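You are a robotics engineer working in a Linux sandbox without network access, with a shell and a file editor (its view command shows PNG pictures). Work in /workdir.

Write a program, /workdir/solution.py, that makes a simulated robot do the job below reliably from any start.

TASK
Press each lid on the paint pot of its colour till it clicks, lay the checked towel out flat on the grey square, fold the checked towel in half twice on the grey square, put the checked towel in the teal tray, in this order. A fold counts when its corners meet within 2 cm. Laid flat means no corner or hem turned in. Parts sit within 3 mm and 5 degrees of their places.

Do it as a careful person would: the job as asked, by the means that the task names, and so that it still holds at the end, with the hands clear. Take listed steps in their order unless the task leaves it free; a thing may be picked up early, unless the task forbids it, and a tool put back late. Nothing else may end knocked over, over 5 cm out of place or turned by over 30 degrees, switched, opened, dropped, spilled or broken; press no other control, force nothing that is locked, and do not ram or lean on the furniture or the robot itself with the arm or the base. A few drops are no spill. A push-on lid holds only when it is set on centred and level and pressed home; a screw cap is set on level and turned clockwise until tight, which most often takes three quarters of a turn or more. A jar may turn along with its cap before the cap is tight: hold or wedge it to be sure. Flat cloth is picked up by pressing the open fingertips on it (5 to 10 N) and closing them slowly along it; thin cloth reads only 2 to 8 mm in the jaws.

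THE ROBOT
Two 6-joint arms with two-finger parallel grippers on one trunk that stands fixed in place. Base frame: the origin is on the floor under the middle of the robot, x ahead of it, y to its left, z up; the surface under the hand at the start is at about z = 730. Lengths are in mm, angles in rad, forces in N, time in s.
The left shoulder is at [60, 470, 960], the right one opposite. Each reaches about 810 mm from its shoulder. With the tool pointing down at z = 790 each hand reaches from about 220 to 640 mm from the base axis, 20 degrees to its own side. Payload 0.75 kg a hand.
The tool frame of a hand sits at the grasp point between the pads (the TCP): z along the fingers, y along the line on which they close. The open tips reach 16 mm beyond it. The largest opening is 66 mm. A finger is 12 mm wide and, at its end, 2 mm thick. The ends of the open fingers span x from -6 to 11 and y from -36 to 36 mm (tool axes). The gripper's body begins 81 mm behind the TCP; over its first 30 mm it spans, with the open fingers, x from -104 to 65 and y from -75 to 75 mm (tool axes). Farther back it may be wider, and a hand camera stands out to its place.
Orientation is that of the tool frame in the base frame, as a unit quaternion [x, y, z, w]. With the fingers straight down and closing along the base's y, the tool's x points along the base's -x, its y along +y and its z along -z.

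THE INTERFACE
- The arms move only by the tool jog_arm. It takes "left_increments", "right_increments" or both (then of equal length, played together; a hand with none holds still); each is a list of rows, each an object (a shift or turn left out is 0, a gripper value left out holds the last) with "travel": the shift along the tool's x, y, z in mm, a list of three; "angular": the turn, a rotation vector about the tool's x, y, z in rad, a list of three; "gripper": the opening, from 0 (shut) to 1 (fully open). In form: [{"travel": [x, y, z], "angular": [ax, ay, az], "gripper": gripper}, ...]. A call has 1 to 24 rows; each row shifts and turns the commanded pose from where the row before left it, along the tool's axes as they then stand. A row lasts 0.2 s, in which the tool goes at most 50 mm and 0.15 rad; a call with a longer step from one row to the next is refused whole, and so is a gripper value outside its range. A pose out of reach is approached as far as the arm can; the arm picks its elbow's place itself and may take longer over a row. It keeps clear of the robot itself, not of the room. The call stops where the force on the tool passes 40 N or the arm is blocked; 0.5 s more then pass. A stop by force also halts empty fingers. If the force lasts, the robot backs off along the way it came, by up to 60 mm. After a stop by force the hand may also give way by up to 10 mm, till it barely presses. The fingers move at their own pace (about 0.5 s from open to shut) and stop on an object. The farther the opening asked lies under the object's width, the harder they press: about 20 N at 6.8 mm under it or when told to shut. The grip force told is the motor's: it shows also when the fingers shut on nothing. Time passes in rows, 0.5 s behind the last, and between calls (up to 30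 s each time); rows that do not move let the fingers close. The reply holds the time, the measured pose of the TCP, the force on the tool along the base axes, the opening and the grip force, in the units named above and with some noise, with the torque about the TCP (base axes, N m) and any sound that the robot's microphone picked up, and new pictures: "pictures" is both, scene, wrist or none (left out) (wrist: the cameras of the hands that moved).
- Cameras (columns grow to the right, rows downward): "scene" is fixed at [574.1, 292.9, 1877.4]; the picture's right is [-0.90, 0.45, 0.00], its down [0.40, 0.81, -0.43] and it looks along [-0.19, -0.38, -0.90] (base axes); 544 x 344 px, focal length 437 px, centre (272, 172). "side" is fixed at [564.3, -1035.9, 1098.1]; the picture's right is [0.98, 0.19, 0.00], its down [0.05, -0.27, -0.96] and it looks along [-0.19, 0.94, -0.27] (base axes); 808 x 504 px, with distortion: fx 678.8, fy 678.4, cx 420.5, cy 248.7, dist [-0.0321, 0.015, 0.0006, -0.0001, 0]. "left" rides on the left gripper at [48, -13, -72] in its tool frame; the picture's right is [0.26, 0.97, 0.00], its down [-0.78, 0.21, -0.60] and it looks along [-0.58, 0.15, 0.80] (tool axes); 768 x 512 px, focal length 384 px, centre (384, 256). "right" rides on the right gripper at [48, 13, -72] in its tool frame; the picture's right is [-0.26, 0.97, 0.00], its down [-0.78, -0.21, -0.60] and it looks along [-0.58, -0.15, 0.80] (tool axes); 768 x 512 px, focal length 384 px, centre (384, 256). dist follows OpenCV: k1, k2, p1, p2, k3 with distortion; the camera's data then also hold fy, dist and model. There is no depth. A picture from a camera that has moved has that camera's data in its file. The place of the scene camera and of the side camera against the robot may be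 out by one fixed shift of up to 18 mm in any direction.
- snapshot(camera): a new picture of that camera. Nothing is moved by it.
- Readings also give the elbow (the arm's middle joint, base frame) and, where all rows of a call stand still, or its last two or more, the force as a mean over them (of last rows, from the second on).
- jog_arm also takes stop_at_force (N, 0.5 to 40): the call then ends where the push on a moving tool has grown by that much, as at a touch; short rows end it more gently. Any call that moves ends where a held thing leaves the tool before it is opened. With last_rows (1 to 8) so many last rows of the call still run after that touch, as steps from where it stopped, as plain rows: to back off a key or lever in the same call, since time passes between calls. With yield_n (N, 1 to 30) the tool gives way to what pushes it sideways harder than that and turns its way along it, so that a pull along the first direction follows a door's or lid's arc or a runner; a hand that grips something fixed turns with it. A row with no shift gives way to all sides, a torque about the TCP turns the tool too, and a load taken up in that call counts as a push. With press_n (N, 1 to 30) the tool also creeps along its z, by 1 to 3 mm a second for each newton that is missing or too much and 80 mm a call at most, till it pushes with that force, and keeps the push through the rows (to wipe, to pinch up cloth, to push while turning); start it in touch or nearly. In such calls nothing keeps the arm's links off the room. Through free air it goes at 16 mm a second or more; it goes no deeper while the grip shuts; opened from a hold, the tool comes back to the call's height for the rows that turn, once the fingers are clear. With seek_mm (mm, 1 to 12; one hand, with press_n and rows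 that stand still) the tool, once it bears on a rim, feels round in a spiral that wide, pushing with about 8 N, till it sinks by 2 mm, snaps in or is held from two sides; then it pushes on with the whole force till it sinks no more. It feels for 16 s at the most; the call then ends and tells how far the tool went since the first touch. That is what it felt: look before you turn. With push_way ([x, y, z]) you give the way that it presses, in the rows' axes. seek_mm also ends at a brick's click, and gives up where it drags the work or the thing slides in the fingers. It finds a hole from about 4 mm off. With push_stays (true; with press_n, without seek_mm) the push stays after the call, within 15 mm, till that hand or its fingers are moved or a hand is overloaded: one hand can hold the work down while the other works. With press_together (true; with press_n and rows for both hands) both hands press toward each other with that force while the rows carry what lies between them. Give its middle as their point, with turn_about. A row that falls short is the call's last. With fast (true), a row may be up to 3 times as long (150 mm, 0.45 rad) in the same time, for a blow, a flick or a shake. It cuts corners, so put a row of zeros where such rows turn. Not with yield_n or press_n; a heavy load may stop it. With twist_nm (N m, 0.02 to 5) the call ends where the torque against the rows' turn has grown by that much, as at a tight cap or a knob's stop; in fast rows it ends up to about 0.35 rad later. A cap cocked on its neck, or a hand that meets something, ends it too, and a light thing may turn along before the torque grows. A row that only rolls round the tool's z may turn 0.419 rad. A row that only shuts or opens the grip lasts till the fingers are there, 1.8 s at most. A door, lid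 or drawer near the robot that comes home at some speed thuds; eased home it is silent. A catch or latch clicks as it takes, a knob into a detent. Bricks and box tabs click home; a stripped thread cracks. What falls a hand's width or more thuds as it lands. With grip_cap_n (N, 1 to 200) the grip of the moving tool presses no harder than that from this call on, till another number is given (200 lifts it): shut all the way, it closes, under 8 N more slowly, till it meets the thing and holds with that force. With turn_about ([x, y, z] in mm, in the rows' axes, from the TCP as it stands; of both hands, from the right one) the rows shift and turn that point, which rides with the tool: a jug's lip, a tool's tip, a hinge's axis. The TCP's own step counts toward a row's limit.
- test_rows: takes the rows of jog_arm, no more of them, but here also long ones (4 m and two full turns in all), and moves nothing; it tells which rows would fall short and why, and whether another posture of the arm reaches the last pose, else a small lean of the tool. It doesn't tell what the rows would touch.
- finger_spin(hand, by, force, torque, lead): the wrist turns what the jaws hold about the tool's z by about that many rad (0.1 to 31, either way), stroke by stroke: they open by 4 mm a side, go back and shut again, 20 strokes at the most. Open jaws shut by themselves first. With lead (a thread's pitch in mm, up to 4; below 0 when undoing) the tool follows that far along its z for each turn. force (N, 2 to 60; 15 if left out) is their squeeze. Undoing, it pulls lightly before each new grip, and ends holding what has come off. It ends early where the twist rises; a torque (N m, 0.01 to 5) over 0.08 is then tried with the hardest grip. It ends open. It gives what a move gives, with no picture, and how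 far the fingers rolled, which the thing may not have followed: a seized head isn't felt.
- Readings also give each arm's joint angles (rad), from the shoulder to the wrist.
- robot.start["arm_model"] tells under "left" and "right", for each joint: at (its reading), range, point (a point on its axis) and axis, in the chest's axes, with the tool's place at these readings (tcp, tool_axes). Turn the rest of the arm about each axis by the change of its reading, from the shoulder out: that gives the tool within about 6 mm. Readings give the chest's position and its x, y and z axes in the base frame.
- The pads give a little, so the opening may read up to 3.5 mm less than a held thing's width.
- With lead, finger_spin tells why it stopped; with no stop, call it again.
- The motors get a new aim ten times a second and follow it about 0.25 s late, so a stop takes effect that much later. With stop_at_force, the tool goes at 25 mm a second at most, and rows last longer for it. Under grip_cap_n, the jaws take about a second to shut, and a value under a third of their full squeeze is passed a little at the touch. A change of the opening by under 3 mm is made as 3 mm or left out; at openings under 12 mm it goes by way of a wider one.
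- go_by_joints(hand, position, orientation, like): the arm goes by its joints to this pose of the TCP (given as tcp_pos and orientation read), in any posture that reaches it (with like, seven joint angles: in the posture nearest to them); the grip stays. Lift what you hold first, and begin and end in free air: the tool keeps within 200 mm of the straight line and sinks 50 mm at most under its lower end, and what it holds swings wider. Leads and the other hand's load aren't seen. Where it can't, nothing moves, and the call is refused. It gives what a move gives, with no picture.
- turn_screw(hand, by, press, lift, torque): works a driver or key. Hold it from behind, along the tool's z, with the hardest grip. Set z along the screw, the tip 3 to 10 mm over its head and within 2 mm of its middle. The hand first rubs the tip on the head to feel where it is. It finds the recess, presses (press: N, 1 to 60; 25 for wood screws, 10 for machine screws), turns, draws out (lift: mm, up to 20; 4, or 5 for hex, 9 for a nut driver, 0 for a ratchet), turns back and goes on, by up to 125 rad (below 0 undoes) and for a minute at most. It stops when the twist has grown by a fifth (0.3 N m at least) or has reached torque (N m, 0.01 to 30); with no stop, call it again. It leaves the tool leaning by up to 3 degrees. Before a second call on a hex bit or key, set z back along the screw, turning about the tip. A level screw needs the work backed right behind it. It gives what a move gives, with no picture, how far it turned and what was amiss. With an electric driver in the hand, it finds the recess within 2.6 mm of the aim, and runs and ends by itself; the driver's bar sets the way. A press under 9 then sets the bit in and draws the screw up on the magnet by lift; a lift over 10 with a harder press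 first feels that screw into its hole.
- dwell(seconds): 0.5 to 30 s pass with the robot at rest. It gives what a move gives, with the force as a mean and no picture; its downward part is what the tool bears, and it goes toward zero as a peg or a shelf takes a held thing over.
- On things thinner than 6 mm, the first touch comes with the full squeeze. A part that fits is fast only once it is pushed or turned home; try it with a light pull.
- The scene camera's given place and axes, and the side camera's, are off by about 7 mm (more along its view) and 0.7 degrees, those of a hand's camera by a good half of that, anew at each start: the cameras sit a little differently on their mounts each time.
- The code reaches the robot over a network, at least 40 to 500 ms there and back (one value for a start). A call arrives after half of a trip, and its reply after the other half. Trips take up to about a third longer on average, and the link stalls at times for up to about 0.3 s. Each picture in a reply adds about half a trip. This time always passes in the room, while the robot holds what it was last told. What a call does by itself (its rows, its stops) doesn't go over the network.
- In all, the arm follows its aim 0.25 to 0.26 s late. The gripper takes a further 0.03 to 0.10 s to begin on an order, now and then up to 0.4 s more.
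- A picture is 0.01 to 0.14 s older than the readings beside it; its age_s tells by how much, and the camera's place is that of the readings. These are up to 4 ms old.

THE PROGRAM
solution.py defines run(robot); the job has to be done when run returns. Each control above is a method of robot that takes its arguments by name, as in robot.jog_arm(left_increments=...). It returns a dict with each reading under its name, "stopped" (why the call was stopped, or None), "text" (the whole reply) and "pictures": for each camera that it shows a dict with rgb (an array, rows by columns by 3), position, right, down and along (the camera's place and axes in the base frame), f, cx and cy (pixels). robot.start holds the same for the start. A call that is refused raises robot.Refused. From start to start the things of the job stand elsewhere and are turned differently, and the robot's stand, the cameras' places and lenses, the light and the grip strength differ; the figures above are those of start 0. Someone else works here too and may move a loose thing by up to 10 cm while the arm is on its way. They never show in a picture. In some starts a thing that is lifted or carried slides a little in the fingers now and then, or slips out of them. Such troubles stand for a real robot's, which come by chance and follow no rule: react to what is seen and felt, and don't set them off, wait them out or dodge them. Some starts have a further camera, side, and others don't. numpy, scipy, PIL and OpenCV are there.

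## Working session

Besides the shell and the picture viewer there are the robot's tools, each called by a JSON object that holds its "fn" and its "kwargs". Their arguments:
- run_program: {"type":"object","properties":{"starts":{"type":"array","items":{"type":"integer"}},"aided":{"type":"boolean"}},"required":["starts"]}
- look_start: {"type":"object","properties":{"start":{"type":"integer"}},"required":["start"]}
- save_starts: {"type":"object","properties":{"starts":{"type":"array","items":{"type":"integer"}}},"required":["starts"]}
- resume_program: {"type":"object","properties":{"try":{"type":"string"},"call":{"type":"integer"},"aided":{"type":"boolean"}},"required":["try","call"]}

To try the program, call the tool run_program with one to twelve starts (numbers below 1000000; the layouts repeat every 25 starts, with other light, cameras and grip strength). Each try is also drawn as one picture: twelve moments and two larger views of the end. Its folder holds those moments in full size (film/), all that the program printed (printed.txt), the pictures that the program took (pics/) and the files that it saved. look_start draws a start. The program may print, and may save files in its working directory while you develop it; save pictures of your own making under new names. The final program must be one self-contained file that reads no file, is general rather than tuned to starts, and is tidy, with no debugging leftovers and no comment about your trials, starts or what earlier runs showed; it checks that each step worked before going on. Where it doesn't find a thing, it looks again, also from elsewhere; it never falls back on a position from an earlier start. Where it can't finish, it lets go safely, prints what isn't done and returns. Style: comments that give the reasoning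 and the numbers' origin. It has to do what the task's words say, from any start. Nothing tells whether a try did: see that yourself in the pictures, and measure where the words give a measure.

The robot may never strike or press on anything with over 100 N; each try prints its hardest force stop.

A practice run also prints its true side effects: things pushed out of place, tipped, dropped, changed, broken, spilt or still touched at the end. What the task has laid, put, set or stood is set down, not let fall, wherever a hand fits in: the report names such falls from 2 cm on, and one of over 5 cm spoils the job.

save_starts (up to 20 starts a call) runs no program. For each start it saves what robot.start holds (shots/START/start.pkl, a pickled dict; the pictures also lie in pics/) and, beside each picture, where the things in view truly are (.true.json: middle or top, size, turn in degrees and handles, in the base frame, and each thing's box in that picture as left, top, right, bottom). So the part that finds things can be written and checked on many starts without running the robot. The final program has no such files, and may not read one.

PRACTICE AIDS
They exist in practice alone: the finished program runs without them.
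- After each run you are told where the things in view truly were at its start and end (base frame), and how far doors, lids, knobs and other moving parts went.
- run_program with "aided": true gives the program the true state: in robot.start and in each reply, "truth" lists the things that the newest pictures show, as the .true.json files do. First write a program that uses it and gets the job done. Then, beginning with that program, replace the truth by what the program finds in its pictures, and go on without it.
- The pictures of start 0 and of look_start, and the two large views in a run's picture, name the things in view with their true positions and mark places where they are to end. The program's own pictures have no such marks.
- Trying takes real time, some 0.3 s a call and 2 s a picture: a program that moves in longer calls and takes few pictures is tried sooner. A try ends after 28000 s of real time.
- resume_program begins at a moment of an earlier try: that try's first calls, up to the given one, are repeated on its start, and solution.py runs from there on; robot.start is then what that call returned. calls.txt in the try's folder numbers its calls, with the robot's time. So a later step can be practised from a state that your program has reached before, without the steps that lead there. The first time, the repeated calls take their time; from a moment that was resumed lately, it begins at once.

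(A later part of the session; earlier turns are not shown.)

```bash
cd /workdir && ls && wc -l src/* && cat src/a_head.py src/b_arm.py
```

```text
dev
geo.py
lib.py
mk.py
mont.py
outl.py
pics
runs
shots
solution.py
src
start0
summ.sh
tmp
truth.py
  159 src/a_head.py
  336 src/b_arm.py
  169 src/c_square.py
  100 src/d_lidsee.py
  211 src/e_lids.py
  188 src/f_clothsee.py
   25 src/f_tray.py
  161 src/g_towel.py
  253 src/h_job.py
 1602 total
"""Lids onto the paint pots; towel laid flat, folded twice and put in the tray.

Lengths are in mm and angles in degrees unless a name says otherwise. A hand's
pose is the point between its fingertips and the tool's axes, both as they
truly are: each arm is first calibrated on the grid of the grey square.
"""
from collections import namedtuple
from functools import cached_property
from itertools import permutations

import cv2
import numpy as np
from scipy import ndimage
from scipy.optimize import least_squares
from scipy.spatial.transform import Rotation

TABLE = 730.0
UP = np.array([0.0, 0.0, 1.0])
TIP = 16.0  # the fingertips lie this far beyond the TCP
OPEN = 66.0  # the widest opening

# Sizes of the things, measured in the pictures.
SQUARE = np.array([500.0, 560.0])  # the grey square, along x and y
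GRID = 50.0  # the pitch of its grid ...
GRID_START = np.array([35.0, 40.0])  # ... and its first lines, from the near right corner


class Unfinished(Exception):
    """A step cannot be completed."""


# ---------------------------------------------------------------- geometry

def vec(*values):
    return np.array(values, float)


def at(xy, z):
    return vec(xy[0], xy[1], z)


def norm(v):
    return float(np.linalg.norm(v))


def unit(v):
    return np.asarray(v, float) / max(norm(v), 1e-9)


def across(v):
    """The plane vector v turned a quarter turn to the left."""
    return vec(-v[1], v[0])


def bearing(v):
    return float(np.degrees(np.arctan2(v[1], v[0])))


def heading(angle):
    return vec(np.cos(np.radians(angle)), np.sin(np.radians(angle)))


def wrap(value, period=360.0):
    return (value + period / 2) % period - period / 2


def turn(rotvec):
    return Rotation.from_rotvec(rotvec).as_matrix()


def rotvec(matrix):
    return Rotation.from_matrix(matrix).as_rotvec()


def tool(yaw, lean=0.0, towards=None):
    """Tool axes with the hand camera facing yaw and the tips swung out by lean.

    The tips swing towards yaw unless told otherwise, which keeps both at one height.
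    """
    axis = -across(heading(yaw if towards is None else towards))
    return (turn(at(axis, 0) * np.radians(lean)) @ turn(UP * np.radians(yaw))
            @ np.diag([-1.0, 1.0, -1.0]))


def tilt_and_yaw(axes):
    """Tool axes split into a turn about a level axis (x and y, rad) and the yaw of the upright hand."""
    axis = np.cross(-UP, axes[:, 2])
    tilt = unit(axis) * np.arctan2(norm(axis), -axes[2, 2])
    return tilt[:2], bearing(-(turn(-tilt) @ axes)[:2, 0])


def white_of(pixels):
    """The colour of white under this light: the mean of the brighter, nearly grey pixels."""
    pixels = pixels.reshape(-1, 3)
    level = pixels.mean(1)
    greyish = (np.ptp(pixels, axis=1) < 0.22 * level) & (pixels.max(1) < 252)
    if greyish.sum() < 50:
        return np.full(3, 200.0)
    pixels, level = pixels[greyish], level[greyish]
    return pixels[level >= np.percentile(level, 70)].mean(0)


class View:
    """A picture with its camera's pose."""

    def __init__(self, picture):
        self.rgb = np.asarray(picture["rgb"])
        self.f = float(picture["f"])
        self.centre = vec(picture["cx"], picture["cy"]) - 0.5  # pixel middles are whole numbers here
        self.position = np.array(picture["position"], float)
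        self.axes = np.column_stack([picture["right"], picture["down"], picture["along"]]).astype(float)
        self.free = np.ones(self.rgb.shape[:2], bool)  # pixels that the robot does not hide
        self.white = white_of(self.rgb[::4, ::4].astype(np.float32))
        self.classes = None  # what it shows of the towel, once worked out

    def project(self, points):
        local = (np.asarray(points, float) - self.position) @ self.axes
        return local[..., :2] / np.maximum(local[..., 2:], 1e-3) * self.f + self.centre

    def hide(self, hulls):
        """Mark what lies behind the convex hulls of these sets of points as not seen."""
        hidden = np.zeros(self.free.shape, np.uint8)
        for hull in hulls:
            local = (hull - self.position) @ self.axes
            edges = np.concatenate([local + (other - local) * t for other in local for t in np.linspace(0, 1, 9)])
            edges = edges[edges[:, 2] > 4]  # the part in front of the lens
            if len(edges):
                outline = edges[:, :2] / edges[:, 2:] * self.f + self.centre
                cv2.fillConvexPoly(hidden, cv2.convexHull(outline.astype(np.int32)), 1)
        self.free &= hidden == 0

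    def rays(self, pixels):
        plane = (np.asarray(pixels, float) - self.centre) / self.f
        return np.concatenate([plane, np.ones_like(plane[..., :1])], -1) @ self.axes.T

    def on_plane(self, pixels, z):
        rays = self.rays(pixels)
        return self.position[:2] + rays[..., :2] * (z - self.position[2]) / np.minimum(rays[..., 2:], -1e-3)

    def pixels(self):
        rows, cols = np.indices(self.rgb.shape[:2])
        return np.dstack([cols, rows])

    @staticmethod
    def cells(low, high, cell, z):
        """Points of the plane z between two corners, indexed [x, y]."""
        x, y = np.meshgrid(np.arange(low[0], high[0], cell), np.arange(low[1], high[1], cell), indexing="ij")
        return np.dstack([x, y, np.full_like(x, z)])

    def sample(self, image, points):
        """An image of this view's size at the pixels of points; 0 outside."""
        uv = np.clip(self.project(points), -9, 9999).astype(np.float32)
        return cv2.remap(np.asarray(image, np.float32), uv if uv.ndim == 3 else uv[None], None, cv2.INTER_LINEAR)

    def from_above(self, low, high, cell=1.0, z=TABLE):
        """The plane z between two corners, and which of its cells are seen."""
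        points = self.cells(low, high, cell, z)
        return self.sample(self.rgb, points), self.sample(self.free, points) > 0.99

# ---------------------------------------------------------------- the arms

JOINTS = [0, 1, 3, 4, 5, 6]  # the third of the seven readings belongs to no joint
# How far off the calibration's unknowns are likely to be: six joint zeros, the
# hand camera's turn and shift on its mount, and the shift of the whole arm.
SPREAD = np.r_[np.radians([1.5, 0.5, 0.6, 3, 2.5, 3]), np.radians([0.4] * 3), [4.0] * 3, 15, 15, 1.5]
# How far each joint trails its command, measured by stepping it to and fro.
FRICTION = np.radians([0.1, 0.3, 0.38, 0.15, 0.18, 0.1])
# From shoulder to wrist the links are 606 mm long. Short of 580 the elbow keeps
# enough bend to be steered, and short of 550 enough for fine work.
STRETCH, EASY_STRETCH = 580.0, 550.0
ROLL = 160.0  # the hand turns half a turn either way from the arm's bearing; this leaves a margin


class Arm:
    """One arm's kinematics, and the errors that lie between its readings and the truth."""

    def __init__(self, name, start):
        model = start["arm_model"][name]
        chest = np.array(start["chest position"], float)
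        self.name = name
        self.axis = np.array([unit(model["axis"][j]) for j in JOINTS])
        self.point = np.array([model["point"][j] for j in JOINTS]) + chest
        self.zero = np.array([model["at"][j] for j in JOINTS])
        self.range = np.array([model["range"][j] for j in JOINTS])
        self.tcp = np.array(model["tcp"]) + chest
        self.axes = Rotation.from_matrix(model["tool_axes"]).as_matrix()
        self.shoulder = self.point[1]
        self.error = np.zeros(len(SPREAD))
        self.sightings = []
        self.lead = np.zeros(6)  # by how much each joint's command is ahead of the joint
        self.update(start)

    def update(self, reply):
        self.read_tcp = np.array(reply[self.name + "_tcp_pos"], float)
        self.read_axes = Rotation.from_quat(reply[self.name + "_orientation"]).as_matrix()
        self.joints = np.array(reply[self.name + "_joint angles"], float)[JOINTS]
        self.elbow = np.array(reply[self.name + "_elbow"], float)
        self.width = reply[self.name + "_gripper_width"]
        self.squeeze = reply[self.name + "_grip_force"]
        self.force = np.array(reply[self.name + "_ft_force"], float)

    def forward(self, joints):
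        """The TCP, the tool's axes and the Jacobian at these joint angles."""
        spin, shift, axes, points = np.eye(3), np.zeros(3), [], []
        steps = turn(self.axis * (joints - self.zero)[:, None])
        for axis, point, step in zip(self.axis, self.point, steps):
            axes.append(spin @ axis)
            points.append(spin @ point + shift)
            shift = shift + spin @ (point - step @ point)
            spin = spin @ step
        tcp = spin @ self.tcp + shift
        return tcp, spin @ self.axes, np.vstack([np.cross(axes, tcp - np.array(points)).T, np.transpose(axes)])

    def inverse(self, tcp, axes):
        """Joint angles for a pose, elbow up, or None where it is out of reach."""
        way = tcp - 200 * axes[:, 2] - self.shoulder  # the wrist lies 200 mm behind the TCP
        waist = np.arctan2(way[1], way[0])
        roll = np.radians(wrap(bearing(axes[:2, 1]) - 90 - np.degrees(waist)))
        joints = vec(waist * self.axis[0, 2], 0.4, 1.7, 0, 1.0, roll * -self.axis[0, 2])
        weight = np.repeat([1.0, 200.0], 3)
        for _ in range(40):
            here, here_axes, jacobian = self.forward(joints)
            miss = np.r_[tcp - here, rotvec(axes @ here_axes.T)] * weight
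            if norm(miss) < 0.02:
                inside = np.all((joints > self.range[:, 0]) & (joints < self.range[:, 1]))
                return joints if inside else None
            jacobian = jacobian * weight[:, None]
            step = np.linalg.solve(jacobian.T @ jacobian + 4 * np.eye(6), jacobian.T @ miss)
            joints = joints + step * min(1.0, 0.4 / np.abs(step).max())
        return None

    def correction(self, joints, error=None):
        """The turn and shift that take a read pose to the true one at these joint angles."""
        error = self.error if error is None else error
        tcp, axes, _ = self.forward(joints)
        true_tcp, true_axes, _ = self.forward(joints + error[:6])
        spin = true_axes @ axes.T
        return spin, true_tcp + error[12:] - spin @ tcp

    def pose(self):
        spin, shift = self.correction(self.joints)
        axes = spin @ self.read_axes
        return spin @ self.read_tcp + shift + TIP * axes[:, 2], axes

    @property
    def tip(self):
        return self.pose()[0]

    def as_read(self, tip, axes):
        """What TCP and axes will read when the hand truly has this pose."""
        tcp = tip - TIP * axes[:, 2]
        joints = self.inverse(tcp - self.error[12:], axes)
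        spin, shift = self.correction(self.joints if joints is None else joints - self.error[:6])
        return spin.T @ (tcp - shift), spin.T @ axes

    def with_lead(self, poses):
        """The commands for a run of read poses: each joint is led by its friction, the way it is to go."""
        commands, last = [], None
        for tcp, axes in poses:
            joints = self.inverse(tcp, axes)
            if joints is not None:
                # The shoulder's friction grows with its load, and so with the reach.
                friction = FRICTION + np.eye(6)[1] * np.radians(0.0017) * norm((tcp - self.shoulder)[:2])
                if last is not None:
                    # A very small turn takes up only part of the lead, so that it cannot overshoot by much.
                    self.lead = np.clip(self.lead + 4 * (joints - last), -friction, friction)
                last = joints
            twist = self.forward(self.joints if last is None else last)[2] @ self.lead
            commands.append((tcp + twist[:3], turn(twist[3:]) @ axes))
        return commands

    def lean_for(self, tip, stretch=STRETCH):
        """The least lean with which the arm reaches tip."""
        needed = [norm(tip - (200 + TIP) * tool(self.bearing(tip), lean)[:, 2] - self.shoulder) for lean in range(71)]
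        return next((lean for lean, s in enumerate(needed) if s < stretch), int(np.argmin(needed)))

    def bearing(self, point):
        return bearing(np.asarray(point)[:2] - self.shoulder[:2])

    def reaching(self, tip, yaw=None):
        """A pose at tip, as upright as the reach allows and as near to yaw as the wrist's stops do."""
        towards = self.bearing(tip)
        roll = 0.0 if yaw is None else np.clip(wrap(yaw - towards), -ROLL, ROLL)
        return tip, tool(towards + roll, self.lean_for(tip), towards)

    def ends(self, start, end):
        """Two poses as position, tilt and yaw (rad), the yaw going the long way if the wrist's stop is in the short."""
        (tilt, yaw), (end_tilt, end_yaw) = tilt_and_yaw(start[1]), tilt_and_yaw(end[1])
        change, swing = wrap(end_yaw - yaw), self.bearing(end[0]) - self.bearing(start[0])
        if abs(change - swing) > 15:
            change = wrap(end_yaw - self.bearing(end[0])) - wrap(yaw - self.bearing(start[0])) + swing
        return np.r_[start[0], tilt, np.radians(yaw)], np.r_[end[0], end_tilt, np.radians(yaw + change)]

    def camera(self, reading, error=None):
        """The hand camera's true position and axes, from the readings that came with a picture."""
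        error = self.error if error is None else error
        joints, hand_axes, position, axes = reading
        spin, shift = self.correction(joints, error)
        return (spin @ (position + hand_axes @ error[9:12]) + shift,
                spin @ turn(hand_axes @ error[6:9]) @ axes)

    def hulls(self):
        """Sets of points whose convex hulls cover the fingers, the hand and the forearm."""
        tip, axes = self.pose()
        fingers = [[(x, side * (self.width / 2 + y), z - TIP) for z, xs, ys in FINGER for x in xs for y in ys]
                   for side in (-1, 1)]
        ball = 55 * np.vstack([np.eye(3), -np.eye(3)])
        forearm = np.vstack([tip - (200 + TIP) * axes[:, 2] + ball, self.elbow + ball])
        return [tip + np.array(points) @ axes.T for points in fingers + [HULL]] + [forearm]

    def view(self, picture, other):
        """A hand camera's picture with its true pose, and its fingers and the other arm masked out."""
        view = View(picture)
        view.reading = (self.joints, self.read_axes, view.position, view.axes)
        view.position, view.axes = self.camera(view.reading)
        view.tip, view.hand_axes = self.pose()
        view.hide(self.hulls()[:2] + other.hulls())
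        return view

    def calibrate(self, reading=None, position=None, axes=None):
        """Refit the errors, with one more sighting of where the camera truly was."""
        if reading is not None:
            self.sightings.append((reading, position, axes))

        def misses(scaled):
            out = [scaled]
            for reading, position, axes in self.sightings:
                model_position, model_axes = self.camera(reading, scaled * SPREAD)
                # The grid gives the camera to about 0.5 mm and 0.1 degrees.
                out += [(model_position - position) / 0.5, np.degrees(rotvec(model_axes @ axes.T)) / 0.1]
            return np.concatenate(out)

        self.error = least_squares(misses, self.error / SPREAD, loss="soft_l1", f_scale=3.0).x * SPREAD


# The fingers widen from the tips to their roots: tool z, then the spans in x and y.
FINGER = [(17.5, (-7.5, 9), (-1.5, 4)), (-45, (-34, 36), (-1.5, 24)), (-80, (-34, 36), (-1.5, 40))]

# The hand's outermost points in tool axes, from the fingertips: the box on its
# bracket, the finger rail, the camera and the wrist.
HULL = np.array([(x, side * y, z) for side in (-1, 1) for xs, y, zs in (
    ((-110, -65), 25, (-100, -151)), ((-22, 22), 75, (-97, -127)), ((65,), 30, (-78, -104)),
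    ((-35, 35), 35, (-160, -230))) for x in xs for z in zs])
# The room: the wall and its sill in x from the square's corner; the robot's own bench.
WALL, SILL, SILL_Z = 515.0, 462.0, 900.0
BENCH_X, BENCH_Z = 178.0, 832.0
OVER_ALL = 850.0  # fingertips at this height clear everything on the counter


class Rig:
    """Both arms, moved by their true poses."""

    def __init__(self, robot):
        self.robot = robot
        self.left, self.right = Arm("left", robot.start), Arm("right", robot.start)
        self.corner = None  # the grey square's near right corner
        self.scene_corner = None  # the same, as the scene camera has it
        self.snaps = 0  # how many have been heard

    def jog(self, rows, **options):
        """Play rows, given for each arm, in calls of at most 24."""
        count = max(len(r) for r in rows.values())
        for first in range(0, count, 24):
            reply = self.robot.jog_arm(
                **{arm.name + "_increments": r[first:first + 24] for arm, r in rows.items()}, **options)
            self.left.update(reply)
            self.right.update(reply)
            self.snaps += any(line.startswith("heard") and ("snap" in line or "click" in line)
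                              for line in reply["text"].splitlines())
            trace(self, rows, reply, options)
            if reply["stopped"]:
                for arm in rows:  # a stop sets the command to where the hand is
                    arm.lead = np.zeros(6)
                break
        return reply

    def move(self, paths, step=45.0, width=None, rest=0, **options):
        """Take each arm through its poses, starting from where it is read to be.

        The arms pass their n-th poses together; step is the most that a row of 0.2 s goes.
        """
        paths = {arm: path if isinstance(path, list) else [path] for arm, path in paths.items()}
        legs = [dict(zip(paths, goals)) for goals in zip(*paths.values())]
        poses = {arm: [(arm.read_tcp, arm.read_axes)] for arm in paths}
        for leg in legs:
            self.extend(poses, {arm: arm.as_read(*goal) for arm, goal in leg.items()}, step, 0.13)
        if len(legs) > 1 and any(arm.inverse(*pose) is None for arm in poses for pose in poses[arm]):
            # Rows are relative, so one that falls short would shift all later legs: start each afresh.
            for leg in legs:
                reply = self.move(leg, step, width, rest * (leg is legs[-1]), **options)
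                if reply["stopped"]:
                    break
            return reply
        led = {arm: arm.with_lead(poses[arm]) for arm in paths}
        commands = {arm: led[arm][:1] for arm in paths}
        for goals in list(zip(*led.values()))[1:]:
            self.extend(commands, dict(zip(led, goals)), 49.9, 0.145)  # the limits of a row
        rows = {arm: [{"travel": (axes.T @ (next_tcp - tcp)).tolist(), "angular": rotvec(axes.T @ next_axes).tolist()}
                      for (tcp, axes), (next_tcp, next_axes) in zip(path, path[1:])] + [{} for _ in range(rest)]
                for arm, path in commands.items()}
        if width is not None:
            for arm_rows in rows.values():
                arm_rows[0]["gripper"] = width / OPEN
        return self.jog(rows, **options)

    @staticmethod
    def extend(paths, goals, step, radians):
        """Continue each arm's list of poses to its goal, all in the same number of even steps."""
        ends = {arm: arm.ends(path[-1], goals[arm]) for arm, path in paths.items()}
        count = int(max(np.ceil(max(norm((end - start)[:3]) / step, norm((end - start)[3:]) / radians, 0.5))
                        for start, end in ends.values()))
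        while True:
            more = {arm: [(x[:3], turn(at(x[3:5], 0)) @ tool(np.degrees(x[5])))
                          for x in np.linspace(start, end, count + 1)] for arm, (start, end) in ends.items()}
            if all(norm(rotvec(a[1].T @ b[1])) <= radians for path in more.values() for a, b in zip(path, path[1:])):
                break
            count += 1
        for arm, path in more.items():
            paths[arm] += path[1:]

    def settle(self, poses, within=2.0, degrees=1.0, tries=5, **options):
        """Joint friction leaves a hand some mm short: ask for the rest until it is there."""
        for attempt in range(tries + 1):
            off = {}
            for arm, (tip, axes) in poses.items():
                here, here_axes = arm.pose()
                if norm(tip - here) > within or np.degrees(norm(rotvec(axes @ here_axes.T))) > degrees:
                    off[arm] = (tip, axes)
            if not off or attempt == tries:
                return not off
            self.move(off, step=20.0, **options)

    def room(self, arm, tip, axes):
        """By how many mm a pose is clear of the furniture and of the arm's own limits."""
        tcp = tip - TIP * axes[:, 2]
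        joints = arm.inverse(tcp, axes)
        if joints is None:
            return -100.0
        x, _, z = (tip + HULL @ axes.T).T
        ahead = self.corner[0] + np.where(z > SILL_Z - 20, SILL, WALL) - x
        behind = np.maximum(x - BENCH_X, z - BENCH_Z) + 8  # the robot keeps off its bench by itself
        stops = np.minimum(joints - arm.range[:, 0], arm.range[:, 1] - joints)
        return min(ahead.min(), behind.min(), z.min() - 755,  # the tray's rim
                   600 - norm(tcp - 200 * axes[:, 2] - arm.shoulder),
                   2 * np.degrees(stops.min()), np.degrees(abs(joints[4])))  # a straight wrist cannot be steered

    def best_axes(self, arm, tip, options):
        """Of (cost, axes) options the cheapest that has room at tip and on the last 45 mm before it."""
        best, least = None, np.inf
        for cost, axes in sorted(options, key=lambda option: option[0]):
            if cost < least:
                room = min(self.room(arm, tip - back * axes[:, 2], axes) for back in (0, 45))
                cost += 6 * max(0.0, 14 - room) + 30 * max(0.0, 5 - room)
                cost += max(0.0, norm(tip - (200 + TIP) * axes[:, 2] - arm.shoulder) - EASY_STRETCH)
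                if cost < least:
                    best, least = axes, cost
        return best

    def level(self, arm, tip, yaw):
        """The most upright pose at tip with both fingertips at one height."""
        return tip, self.best_axes(arm, tip, [(abs(lean), tool(yaw, lean)) for lean in range(-45, 46, 3)])

    def press(self, arm, rows, force, **options):
        """Play rows while pushing straight down."""
        return self.jog({arm: rows}, press_n=force, push_way=(arm.pose()[1].T @ -UP).tolist(), **options)

    def travel(self, arm, tip, axes, height=OVER_ALL, **options):
        """Go to a pose over the top of things, turning the hand only well away from sill and bench."""
        def stage(point):
            return vec(np.clip(point[0], 270, self.corner[0] + 300), point[1], max(point[2], height))

        here, here_axes = arm.pose()
        path = [(here - np.clip(height - here[2], 0, 45) * here_axes[:, 2], here_axes), (stage(here), here_axes),
                (stage(tip), axes), (tip, axes)]
        path = [pose for pose, before in zip(path, [(here, here_axes)] + path)
                if norm(pose[0] - before[0]) > 1 or pose[1] is not before[1]]
        return self.move({arm: path}, **options)

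    def grip(self, arms, *widths, **options):
        return self.jog({arm: [{"gripper": w / OPEN} for w in widths] for arm in arms}, **options)

    def look(self, arm):
        """A picture from a hand at rest."""
        reply = self.jog({arm: [{}]}, pictures="wrist")
        return arm.view(reply["pictures"][arm.name], self.right if arm is self.left else self.left)

    def overview(self):
        """A picture from the scene camera, shifted to agree with the arms and with these masked out."""
        view = View(self.robot.snapshot(camera="scene")["pictures"]["scene"])
        if self.scene_corner is not None:
            view.position += at(self.corner - self.scene_corner, 0)
            view.hide(self.left.hulls() + self.right.hulls())
        return view
```

```bash
cd /workdir && cat src/g_towel.py src/h_job.py dev/e23.py
```

```text
# ---------------------------------------------------------------- handling cloth

SIGHT = unit(vec(-0.26, 0, 1.04))  # the middle of the part of the picture that the fingers leave free
JAWS = 50.0  # the opening that a pinch begins with; from under 40 the stiff cloth raises no pleat
# How far inside a corner it is pinched at the first, second and third try. Nearer to it, the tip stays bent.
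DEPTHS = (44, 50, 58)


class Hands:
    """Looking at cloth, pinching it, carrying it and letting it go."""

    def __init__(self, rig):
        self.rig, self.left, self.right = rig, rig.left, rig.right
        self.twist = {}  # for each hand that holds cloth: its yaw less the bearing of the cloth that leaves it

    def spot(self, x, y, height=0.0):
        return at(self.rig.corner + (x, y), TABLE + height)

    def in_reach(self, arm, x, y, height, way, lean):
        """x and y from the square's corner, moved along way until the arm reaches them with this lean."""
        place = vec(x, y)
        while arm.lean_for(self.spot(*place, height)) > lean and norm(place - (x, y)) < 300:
            place += 5 * vec(*way)
        return place

    def park(self, arm):
        tip = self.spot(70, 520, 270) if arm is self.left else self.spot(70, -330, 250)
        if norm(arm.tip - tip) > 30:
            self.rig.travel(arm, *arm.reaching(tip), width=OPEN)

    def view_of(self, arm, point, distance, yaw):
        """A picture with point in the free part, from as straight above as the arm reaches."""
        poses = []
        for lean in range(0, 51, 5):
            axes = tool(yaw, lean, arm.bearing(point))
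            tip = at(point, TABLE) - axes @ (LENS + distance * SIGHT)
            poses.append((min(self.rig.room(arm, tip, axes), 20), -lean, tip, axes))
            if poses[-1][0] == 20:
                break
        self.rig.travel(arm, *max(poses, key=lambda pose: pose[:2])[2:], height=TABLE + 90, width=OPEN)
        return self.rig.look(arm)

    def outline(self, arm, point, yaw=0.0, distance=470, most=4):
        """Look at point, and on from there until all of the towel is seen."""
        views = []
        while point is not None and len(views) < most:
            views.append(self.view_of(arm, point, distance, yaw))
            outline = Outline(views, self.rig.corner)
            point = outline.beyond([other.tip for other in self.twist])
        debug(outline, views)
        return outline

    def pinch(self, arm, middle, axes, way, opening=JAWS):
        """Press both fingertips on the cloth and shut them; tells whether they hold it."""
        rig = self.rig
        rig.travel(arm, at(middle, TABLE + 45), axes, height=TABLE + 90, width=opening)
        for height, step in ((15, 12), (4, 8)):
            if rig.move({arm: (at(middle, TABLE + height), axes)}, step=step, stop_at_force=16)["stopped"]:
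                break
        rig.press(arm, [{}] * 4, 8)
        # With a set force the jaws close on against the friction of the counter; without, they stall.
        rig.press(arm, [{"gripper": 0.0}, {}, {}], 8, grip_cap_n=16)
        rig.move({arm: (arm.tip + 16 * UP, axes)}, step=10, width=0)
        say('PINCH', arm.name, middle - rig.corner, 'at', arm.tip[:2] - middle, arm.width, arm.squeeze)
        if self.holds(arm):
            self.twist[arm] = wrap(tilt_and_yaw(axes)[1] - way)
        return arm in self.twist

    @staticmethod
    def holds(*arms):
        return all(0.8 < arm.width < 14 and arm.squeeze > 1 for arm in arms)

    def hold_for(self, arm, outline, tip, least):
        """The hand's pose for a pinch as near to a tip of the outline as both fingers find cloth."""
        options, middles = [], {}
        inside = morph(outline.mask, cv2.MORPH_ERODE, 5)
        depths = np.arange(least, 71, 2)[:, None]
        side = 1 if arm is self.left else -1
        for twist in side * np.arange(-45, 121, 15):  # the wrist can keep these while the cloth is carried
            yaw = bearing(tip.inward) + twist
            feet = np.array([jaw * (JAWS / 2) * across(heading(yaw)) + end * heading(yaw)
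                             for jaw in (-1, 1) for end in (-3, 3)])
            fits = outline.value(inside, (tip.point + depths * tip.inward)[:, None] + feet).all(1)
            depth = depths[fits.argmax(), 0] if fits.any() else least + 8
            for lean in range(-42, 43, 7):
                axes = tool(yaw, lean)
                middles[id(axes)] = tip.point + depth * tip.inward
                options.append((depth + 40 * (not fits.any()) + 20 * abs(np.sin(np.radians(twist)))
                                + abs(twist) / 20 + abs(lean) / 2, axes))
        axes = self.rig.best_axes(arm, at(tip.point + least * tip.inward, TABLE), options)
        return middles[id(axes)], axes

    def take(self, arm, tip):
        """Look at a tip of the outline from nearby, for it may have been moved, and pinch it; deeper at each try."""
        for least in DEPTHS:
            yaw = arm.bearing(tip.point) + np.clip(wrap(bearing(tip.inward) - arm.bearing(tip.point)), -120, 120)
            outline = self.outline(arm, tip.point + 20 * tip.inward, yaw, 260, 1)
            near = [other for other in outline.tips() if norm(other.point - tip.point) < 50]
            if not near:
                return False
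            tip = min(near, key=lambda other: norm(other.point - tip.point) + other.angle / 5)
            middle, axes = self.hold_for(arm, outline, tip, least)
            say('TIP', tip.point - self.rig.corner, int(bearing(tip.inward)), 'depth', int(norm(middle - tip.point)), 'twist', int(wrap(tilt_and_yaw(axes)[1] - bearing(tip.inward))))
            if self.pinch(arm, middle, axes, bearing(tip.inward)):
                return True
        return False

    def held(self, arm, tip, way):
        """A pose at tip in which the held cloth leaves the fingers in the direction way; level if near the counter."""
        yaw = way + self.twist[arm]
        if tip[2] < TABLE + 12 and abs(wrap(yaw - arm.bearing(tip))) < ROLL:
            return self.rig.level(arm, tip, yaw)
        return arm.reaching(tip, yaw)

    def carry(self, ways, stations, gap=0.0, **options):
        """Carry the cloth through stations (x, y, height); the second of two hands keeps gap to the left."""
        self.rig.move({arm: [self.held(arm, self.spot(x, y + k * gap, height), way) for x, y, height in stations]
                       for k, (arm, way) in enumerate(ways.items())}, **options)
        return self.holds(*ways)

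    def lift(self, height):
        self.rig.move({arm: (at(arm.tip, TABLE + height), arm.pose()[1]) for arm in self.twist}, step=25)
        return self.holds(*self.twist)

    def gap(self):
        return norm(self.left.tip - self.right.tip)

    def stretch(self):
        """Draw the hands apart until the cloth between them is taut, and give the gap at which it just is."""
        arms, pulls = (self.left, self.right), []
        while self.gap() < norm(TOWEL) and self.holds(*arms) and len(pulls) < 30:
            way = unit(self.left.tip - self.right.tip)
            self.rig.move({arm: (arm.tip + side * 6 * way, arm.pose()[1]) for arm, side in zip(arms, (1, -1))}, step=6)
            pulls.append((self.right.force - self.left.force) @ way)
            if pulls[-1] > min(min(pulls) + 7, 22):  # the least pull read is the joints' friction
                break
        say('TAUT', round(self.gap()), np.array(pulls))
        return self.gap() - 14

    def smooth_down(self, ways):
        """Open the fingers while they press, which flattens the pleat, and stroke the slack out to the corner."""
        for arm, way in reversed(ways.items()):
            stroke = {"travel": (arm.pose()[1].T @ at(-6 * heading(way), 0)).tolist()}
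            self.rig.press(arm, [{}] * 3, 4)
            self.rig.press(arm, [{"gripper": JAWS / OPEN}, {}, {}] + [stroke] * 6, 4, push_stays=True)
        self.withdraw()

    def let_go(self):
        """Set down whatever is held and open the hands."""
        if not self.twist:
            return
        high = [arm for arm in self.twist if self.holds(arm) and arm.tip[2] > TABLE + 50]
        for arm in high:
            self.rig.move({arm: arm.reaching(at(arm.tip, TABLE + 35), tilt_and_yaw(arm.pose()[1])[1])}, step=25)
        self.rig.grip(self.twist, JAWS)
        self.withdraw()

    def withdraw(self):
        self.rig.move({arm: (arm.tip + 70 * UP, arm.pose()[1]) for arm in self.twist}, step=20)
        self.twist = {}

# ---------------------------------------------------------------- spreading, folding and putting away

LANE = 95.0  # x, from the square's corner, of the line that the towel is drawn out along
# Where a hand looks for the towel: the arm's name, x and y from the square's corner, and yaw.
SEARCHES = [("left", 90, -60, -60), ("left", 150, 250, 0), ("right", 250, -200, 0), ("right", 100, -380, 0),
            ("left", 330, 350, 0)]


class Towel(Hands):
    """The towel's part of the job.

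    Cloth is always laid by letting it hang and then dragging it while the hands sink. As its lowest
    edge touches down they sink by only 2 in 5, since a steeper descent tucks that edge under.
    """

    def __init__(self, rig):
        super().__init__(rig)
        self.tray = None
        self.moved = False

    def find(self, x=None, y=None, distance=470):
        """The towel's whole outline with the hands clear of it, looking first at x and y."""
        for name, x, y, yaw in [("left", x, y, 0)] * (x is not None) + SEARCHES:
            arm, other = (self.left, self.right) if name == "left" else (self.right, self.left)
            self.park(other)
            outline = self.outline(arm, self.spot(x, y), yaw, distance)
            if outline.found:
                return outline
        raise Unfinished("the towel is not to be seen")

    def find_tray(self):
        if self.rig.scene_corner is not None:
            self.tray = find_tray(self.rig.overview(), self.rig.corner) or self.tray
        for x, y in ((330, -170), (250, -50), (330, -300)):
            if self.tray is None:
                self.tray = find_tray(self.view_of(self.right, self.spot(x, y), 450, 0), self.rig.corner)
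        if self.tray is None:
            raise Unfinished("the tray is not to be seen")
        say('TRAY', self.tray[0] - self.rig.corner, bearing(self.tray[1]))

    def off_tray(self, points):
        """How far points lie outside the tray's rim; negative inside it."""
        middle, way = self.tray
        return np.max(abs((points[..., :2] - middle) @ np.array([across(way), way]).T) - TRAY / 2, -1)

    def margin(self):
        """y for the towel's right hem: on the square, and clear of the tray, which may jut onto it."""
        return next((y for y in range(18, 150, 4)
                     if self.off_tray(self.rig.corner + np.linspace((0, y), (320, y), 30)).min() > 15), 150)

    def reaches(self, arm, tip):
        return arm.lean_for(at(tip.point + DEPTHS[0] * tip.inward, TABLE)) <= 42

    # ---- spreading

    def take_to_square(self):
        """Take the towel off a lid, if that has not been done yet; tells whether it was taken now."""
        if self.moved:
            return False
        for _ in range(4):
            self.moved = self.moved or self.draw_out(self.find())
            self.let_go()
        self.park(self.left)
        return True

    def draw_out(self, outline, last_grip=None):
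        """The left hand hangs the towel from a tip and lays it along the lane; it then still holds that tip.

        The corner that is farthest from the grip hangs lowest, and so trails and comes to lie free.
        """
        def merit(tip):
            far = 0.0 if last_grip is None else norm(tip.point - last_grip) / 400
            return (outline.cornerness(tip) + far - self.left.lean_for(at(tip.point, TABLE)) / 60
                    - (self.off_tray(tip.point) < 30))

        tips = sorted(outline.tips(), key=merit)
        near = [tip for tip in tips if self.reaches(self.left, tip)]
        if not near:
            self.park(self.left)
            tips = [tip for tip in tips if self.reaches(self.right, tip)]
            if tips and self.take(self.right, tips[-1]) and self.lift(150):
                self.carry({self.right: -90}, [(LANE, -100, 150), (LANE, 100, 30)], step=25)
            return False
        self.park(self.right)
        if not (self.take(self.left, near[-1]) and self.lift(160)):
            return False
        first = -150 - self.rig.corner[1]  # as far to the right as the arm reaches up there
        last = min(515, self.in_reach(self.right, LANE, 300, 0, (0, -1), 40)[1] + 330)
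        way = {self.left: -90}
        # Hung from a corner the towel is up to 430 long, from elsewhere down to 300.
        return (self.carry(way, [(LANE, first + 100, 455), (LANE, first, 435)], step=35, rest=4)
                and self.carry(way, [(LANE, first + 400, 285), (LANE, last - 15, 110), (LANE, last, 25)], step=25))

    def show_ears(self):
        """The right hand takes the trailing corner too, and the towel is laid folded along the line between the two.

        If that is a diagonal, the other two corners then stick out towards the robot.
        """
        outline = self.outline(self.right, self.spot(LANE, self.left.tip[1] - self.rig.corner[1] - 370), 70, 380, 1)
        tips = [tip for tip in outline.tips() if self.reaches(self.right, tip) and norm(tip.point - self.left.tip[:2]) > 250]
        if not tips or not self.take(self.right, max(tips, key=lambda tip: norm(tip.point - self.left.tip[:2])
                                                     + 50 * outline.cornerness(tip))):
            return False
        ways, y = {self.right: 90, self.left: -90}, self.margin() + 25
        if not self.carry(ways, [(LANE, y + 30, 225)], self.gap() - 15, step=25):
            return False
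        gap, far = self.stretch() - 5, self.in_reach(self.right, 280, y, 0, (-1, 0), 36)[0]
        truth_towel(self.rig, 'diag')
        # The two flaps hang 130 to 205 low.
        if (self.carry(ways, [(-10, y, 210)], gap, step=25, rest=3)
                and self.carry(ways, [(0.6 * far, y, 135), (far, y, 9)], gap, step=20)):
            self.smooth_down(ways)
        truth_towel(self.rig, 'ears')
        return True

    def lay_by_hem(self, first, second):
        """Hang the towel from both ends of a long hem and lay it out, with the same face up as the hem has now."""
        towards = first.point[1] > second.point[1]  # the hem is on the robot's side of the cloth
        ways = {self.right: 45 if towards else 135, self.left: -45 if towards else -135}
        self.park(self.right)
        if not (self.take(self.left, first if towards else second)
                and self.take(self.right, second if towards else first)):
            return
        y, gap = self.margin() + 48, min(self.gap() - 10, 280)
        if not (self.lift(120) and self.carry(ways, [(170, y + 15, 300)], gap, step=25)):
            return
        gap = self.stretch()
        truth_towel(self.rig, 'hem')
        if towards:
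            start, end = self.in_reach(self.right, 360, y, 260, (-1, 0), 58)[0], 62
        else:
            start, end = -10, self.in_reach(self.right, 285, y, 0, (-1, 0), 40)[0]
        # The far hem hangs 225 low under the hands and 260 between them.
        if (self.carry(ways, [(start, y, 265)], gap, step=25, rest=3)
                and self.carry(ways, [(start + 0.42 * (end - start), y, 208), (end, y, 9)], gap, step=20)):
            truth_towel(self.rig, 'laid')
            self.smooth_down(ways)
            truth_towel(self.rig, 'smoothed')

    def has_shape(self, outline, size, dent, wave):
        """Whether the outline is a rectangle of this size on the square, with its corners out and its sides straight."""
        corners, worst_dent, worst_wave = outline.quadrangle()
        off = np.linalg.norm(np.roll(corners, -1, 0) - corners, axis=1) - np.tile(sorted(size)[::-1], 2)
        place = outline.edge - self.rig.corner
        say('SHAPE', size, 'off', off, 'dent %.1f wave %.1f area %.2f' % (worst_dent, worst_wave, outline.area / np.prod(size)), place.min(0), place.max(0))
        return (abs(off).max() < 22 and worst_dent < dent and worst_wave < wave and outline.area > 0.93 * np.prod(size)
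                and place.min() > -4 and np.all(place < SQUARE + 4))

    def spread(self):
        """Lay the towel out flat on the square; gives its outline."""
        outline, last_grip, lays = self.find(), None, 0
        for _ in range(14):
            if self.has_shape(outline, TOWEL, 18, 14):
                return outline
            hems = [(score + 0.2 * min(map(outline.cornerness, ends)), *ends) for score, *ends in outline.hems()
                    if score > 0.4 and self.can_take(*ends)]
            say('HEMS', [round(float(h[0]), 2) for h in outline.hems()], [round(float(h[0]), 2) for h in hems])
            # A fold that runs along the stripes looks like a hem: start afresh if two lays have not opened the towel.
            if hems and lays < (4 if outline.area > 0.75 * TOWEL.prod() else 2):
                self.lay_by_hem(*max(hems, key=lambda hem: hem[0])[1:])
                last_grip, lays = None, lays + 1
            else:
                sure = last_grip is not None or max(map(outline.cornerness, outline.tips()), default=0) > 0.6
                drawn = self.draw_out(outline, last_grip)
                truth_towel(self.rig, 'drawn')
                last_grip, lays = self.left.tip[:2] if drawn else None, 0
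                if drawn and sure and self.show_ears():
                    last_grip = None
            self.let_go()
            outline = self.find(150, 230)
        raise Unfinished("the towel does not lie flat")

    def can_take(self, *ends):
        right, left = sorted(ends, key=lambda tip: tip.point[1])
        return (unit(left.point - right.point)[1] > 0.3 and self.reaches(self.right, right)
                and self.reaches(self.left, left))

    # ---- folding

    def pinch_at(self, arm, point, yaw):
        return any(self.pinch(arm, point, self.rig.level(arm, at(point, TABLE), yaw)[1], yaw, opening)
                   for opening in (JAWS, 58, 64))

    def release_crease(self, way):
        """Open a little and push the standing pleat over, on along the way that it was dragged."""
        self.rig.grip(self.twist, 14)
        self.rig.move({arm: (arm.tip + at(22 * way, 2), arm.pose()[1]) for arm in self.twist}, step=12)
        self.withdraw()

    def fold_lengthwise(self, outline):
        """Lift the towel by its long middle line, so that both halves hang alike, and lay it down doubled."""
        corners = outline.quadrangle()[0]
        right, left = sorted(((corners[1] + corners[2]) / 2, (corners[3] + corners[0]) / 2), key=lambda end: end[1])
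        way, ways = unit(left - right), {self.right: 90, self.left: -90}
        self.park(self.right)
        if not (self.pinch_at(self.left, left - 35 * way, bearing(-way))
                and self.pinch_at(self.right, right + 35 * way, bearing(way)) and self.lift(140)):
            return False
        y, gap = self.margin() + 35, self.gap()
        start = self.in_reach(self.right, 310, y, 130, (-1, 0), 55)[0]
        truth_towel(self.rig, 'hung1')
        # Less the pleat in the jaws, each half hangs 115 low.
        if not (self.carry(ways, [(start, y, 132)], gap, step=20, rest=3)
                and self.carry(ways, [(0.42 * start + 46, y, 80), (80, y, 9)], gap, step=15)):
            return False
        self.release_crease(vec(-1, 0))
        truth_towel(self.rig, 'fold1')
        return True

    def fold_across(self, outline):
        """Lift the doubled towel by its middle and lay it down doubled again, its open end to the right."""
        corners = outline.quadrangle()[0]
        way = unit(corners[1] + corners[2] - corners[0] - corners[3])
        yaw = wrap(bearing(way) - 90, 180)
        if not (self.pinch_at(self.left, corners.mean(0), yaw) and self.lift(205)):
            return False
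        truth_towel(self.rig, 'hung2')
        # Less the pleat, each half hangs 185 low.
        if not (self.carry({self.left: 0}, [(135, -110, 198)], step=20, rest=3)
                and self.carry({self.left: 0}, [(135, 60, 135), (135, 225, 10)], step=15)):
            return False
        truth_towel(self.rig, 'laid2')
        self.release_crease(vec(0, 1))
        truth_towel(self.rig, 'fold2')
        return True

    # ---- putting away

    def put_away(self, outline):
        """Take the folded towel by its open end, which clamps the layers together, and draw it into the tray."""
        corners = outline.quadrangle()[0]
        near, far = sorted(((corners[1] + corners[2]) / 2, (corners[3] + corners[0]) / 2), key=lambda end: end[1])
        self.park(self.left)
        if not (self.pinch_at(self.right, near + 22 * unit(far - near), bearing(far - near)) and self.lift(200)):
            return False
        truth_towel(self.rig, 'hung3')
        self.find_tray()
        middle, way = self.tray
        way = way * np.sign(way[1])
        middle = middle - self.rig.corner + 8 * across(way)
        start, end = middle + (TRAY[1] / 2 + 20) * way, middle - (TOWEL[1] / 4 - 15) * way
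        ways = {self.right: bearing(way)}
        start = self.in_reach(self.right, *start, 190, (-0.5, -0.9), 58)
        # The rim holds the hanging end back, so that it cannot tuck under.
        if not (self.carry(ways, [(*start, 215), (*start, 188)], step=20, rest=2)
                and self.carry(ways, [(*end, TRAY_FLOOR + 12)], step=15)):
            return False
        truth_towel(self.rig, 'laid3')
        self.rig.grip(self.twist, JAWS)
        self.withdraw()
        truth_towel(self.rig, 'tray')
        return True

def run(robot):
    rig=Rig(robot); calibrate(rig); save_state(rig); T=Towel(rig); T.park(rig.right); T.find_tray()
    try:
        o=T.spread(); truth_towel(rig,'flat')
        if not T.fold_lengthwise(o): return
        o=T.find(130,230); T.has_shape(o,TOWEL/(2,1),18,14)
        if not T.fold_across(o): return
        o=T.find(135,140,350); T.has_shape(o,TOWEL/2,18,14)
        T.put_away(o); T.outline(rig.right,T.tray[0],0,350,1)
    except Unfinished as e: say('UNFINISHED',e)
```

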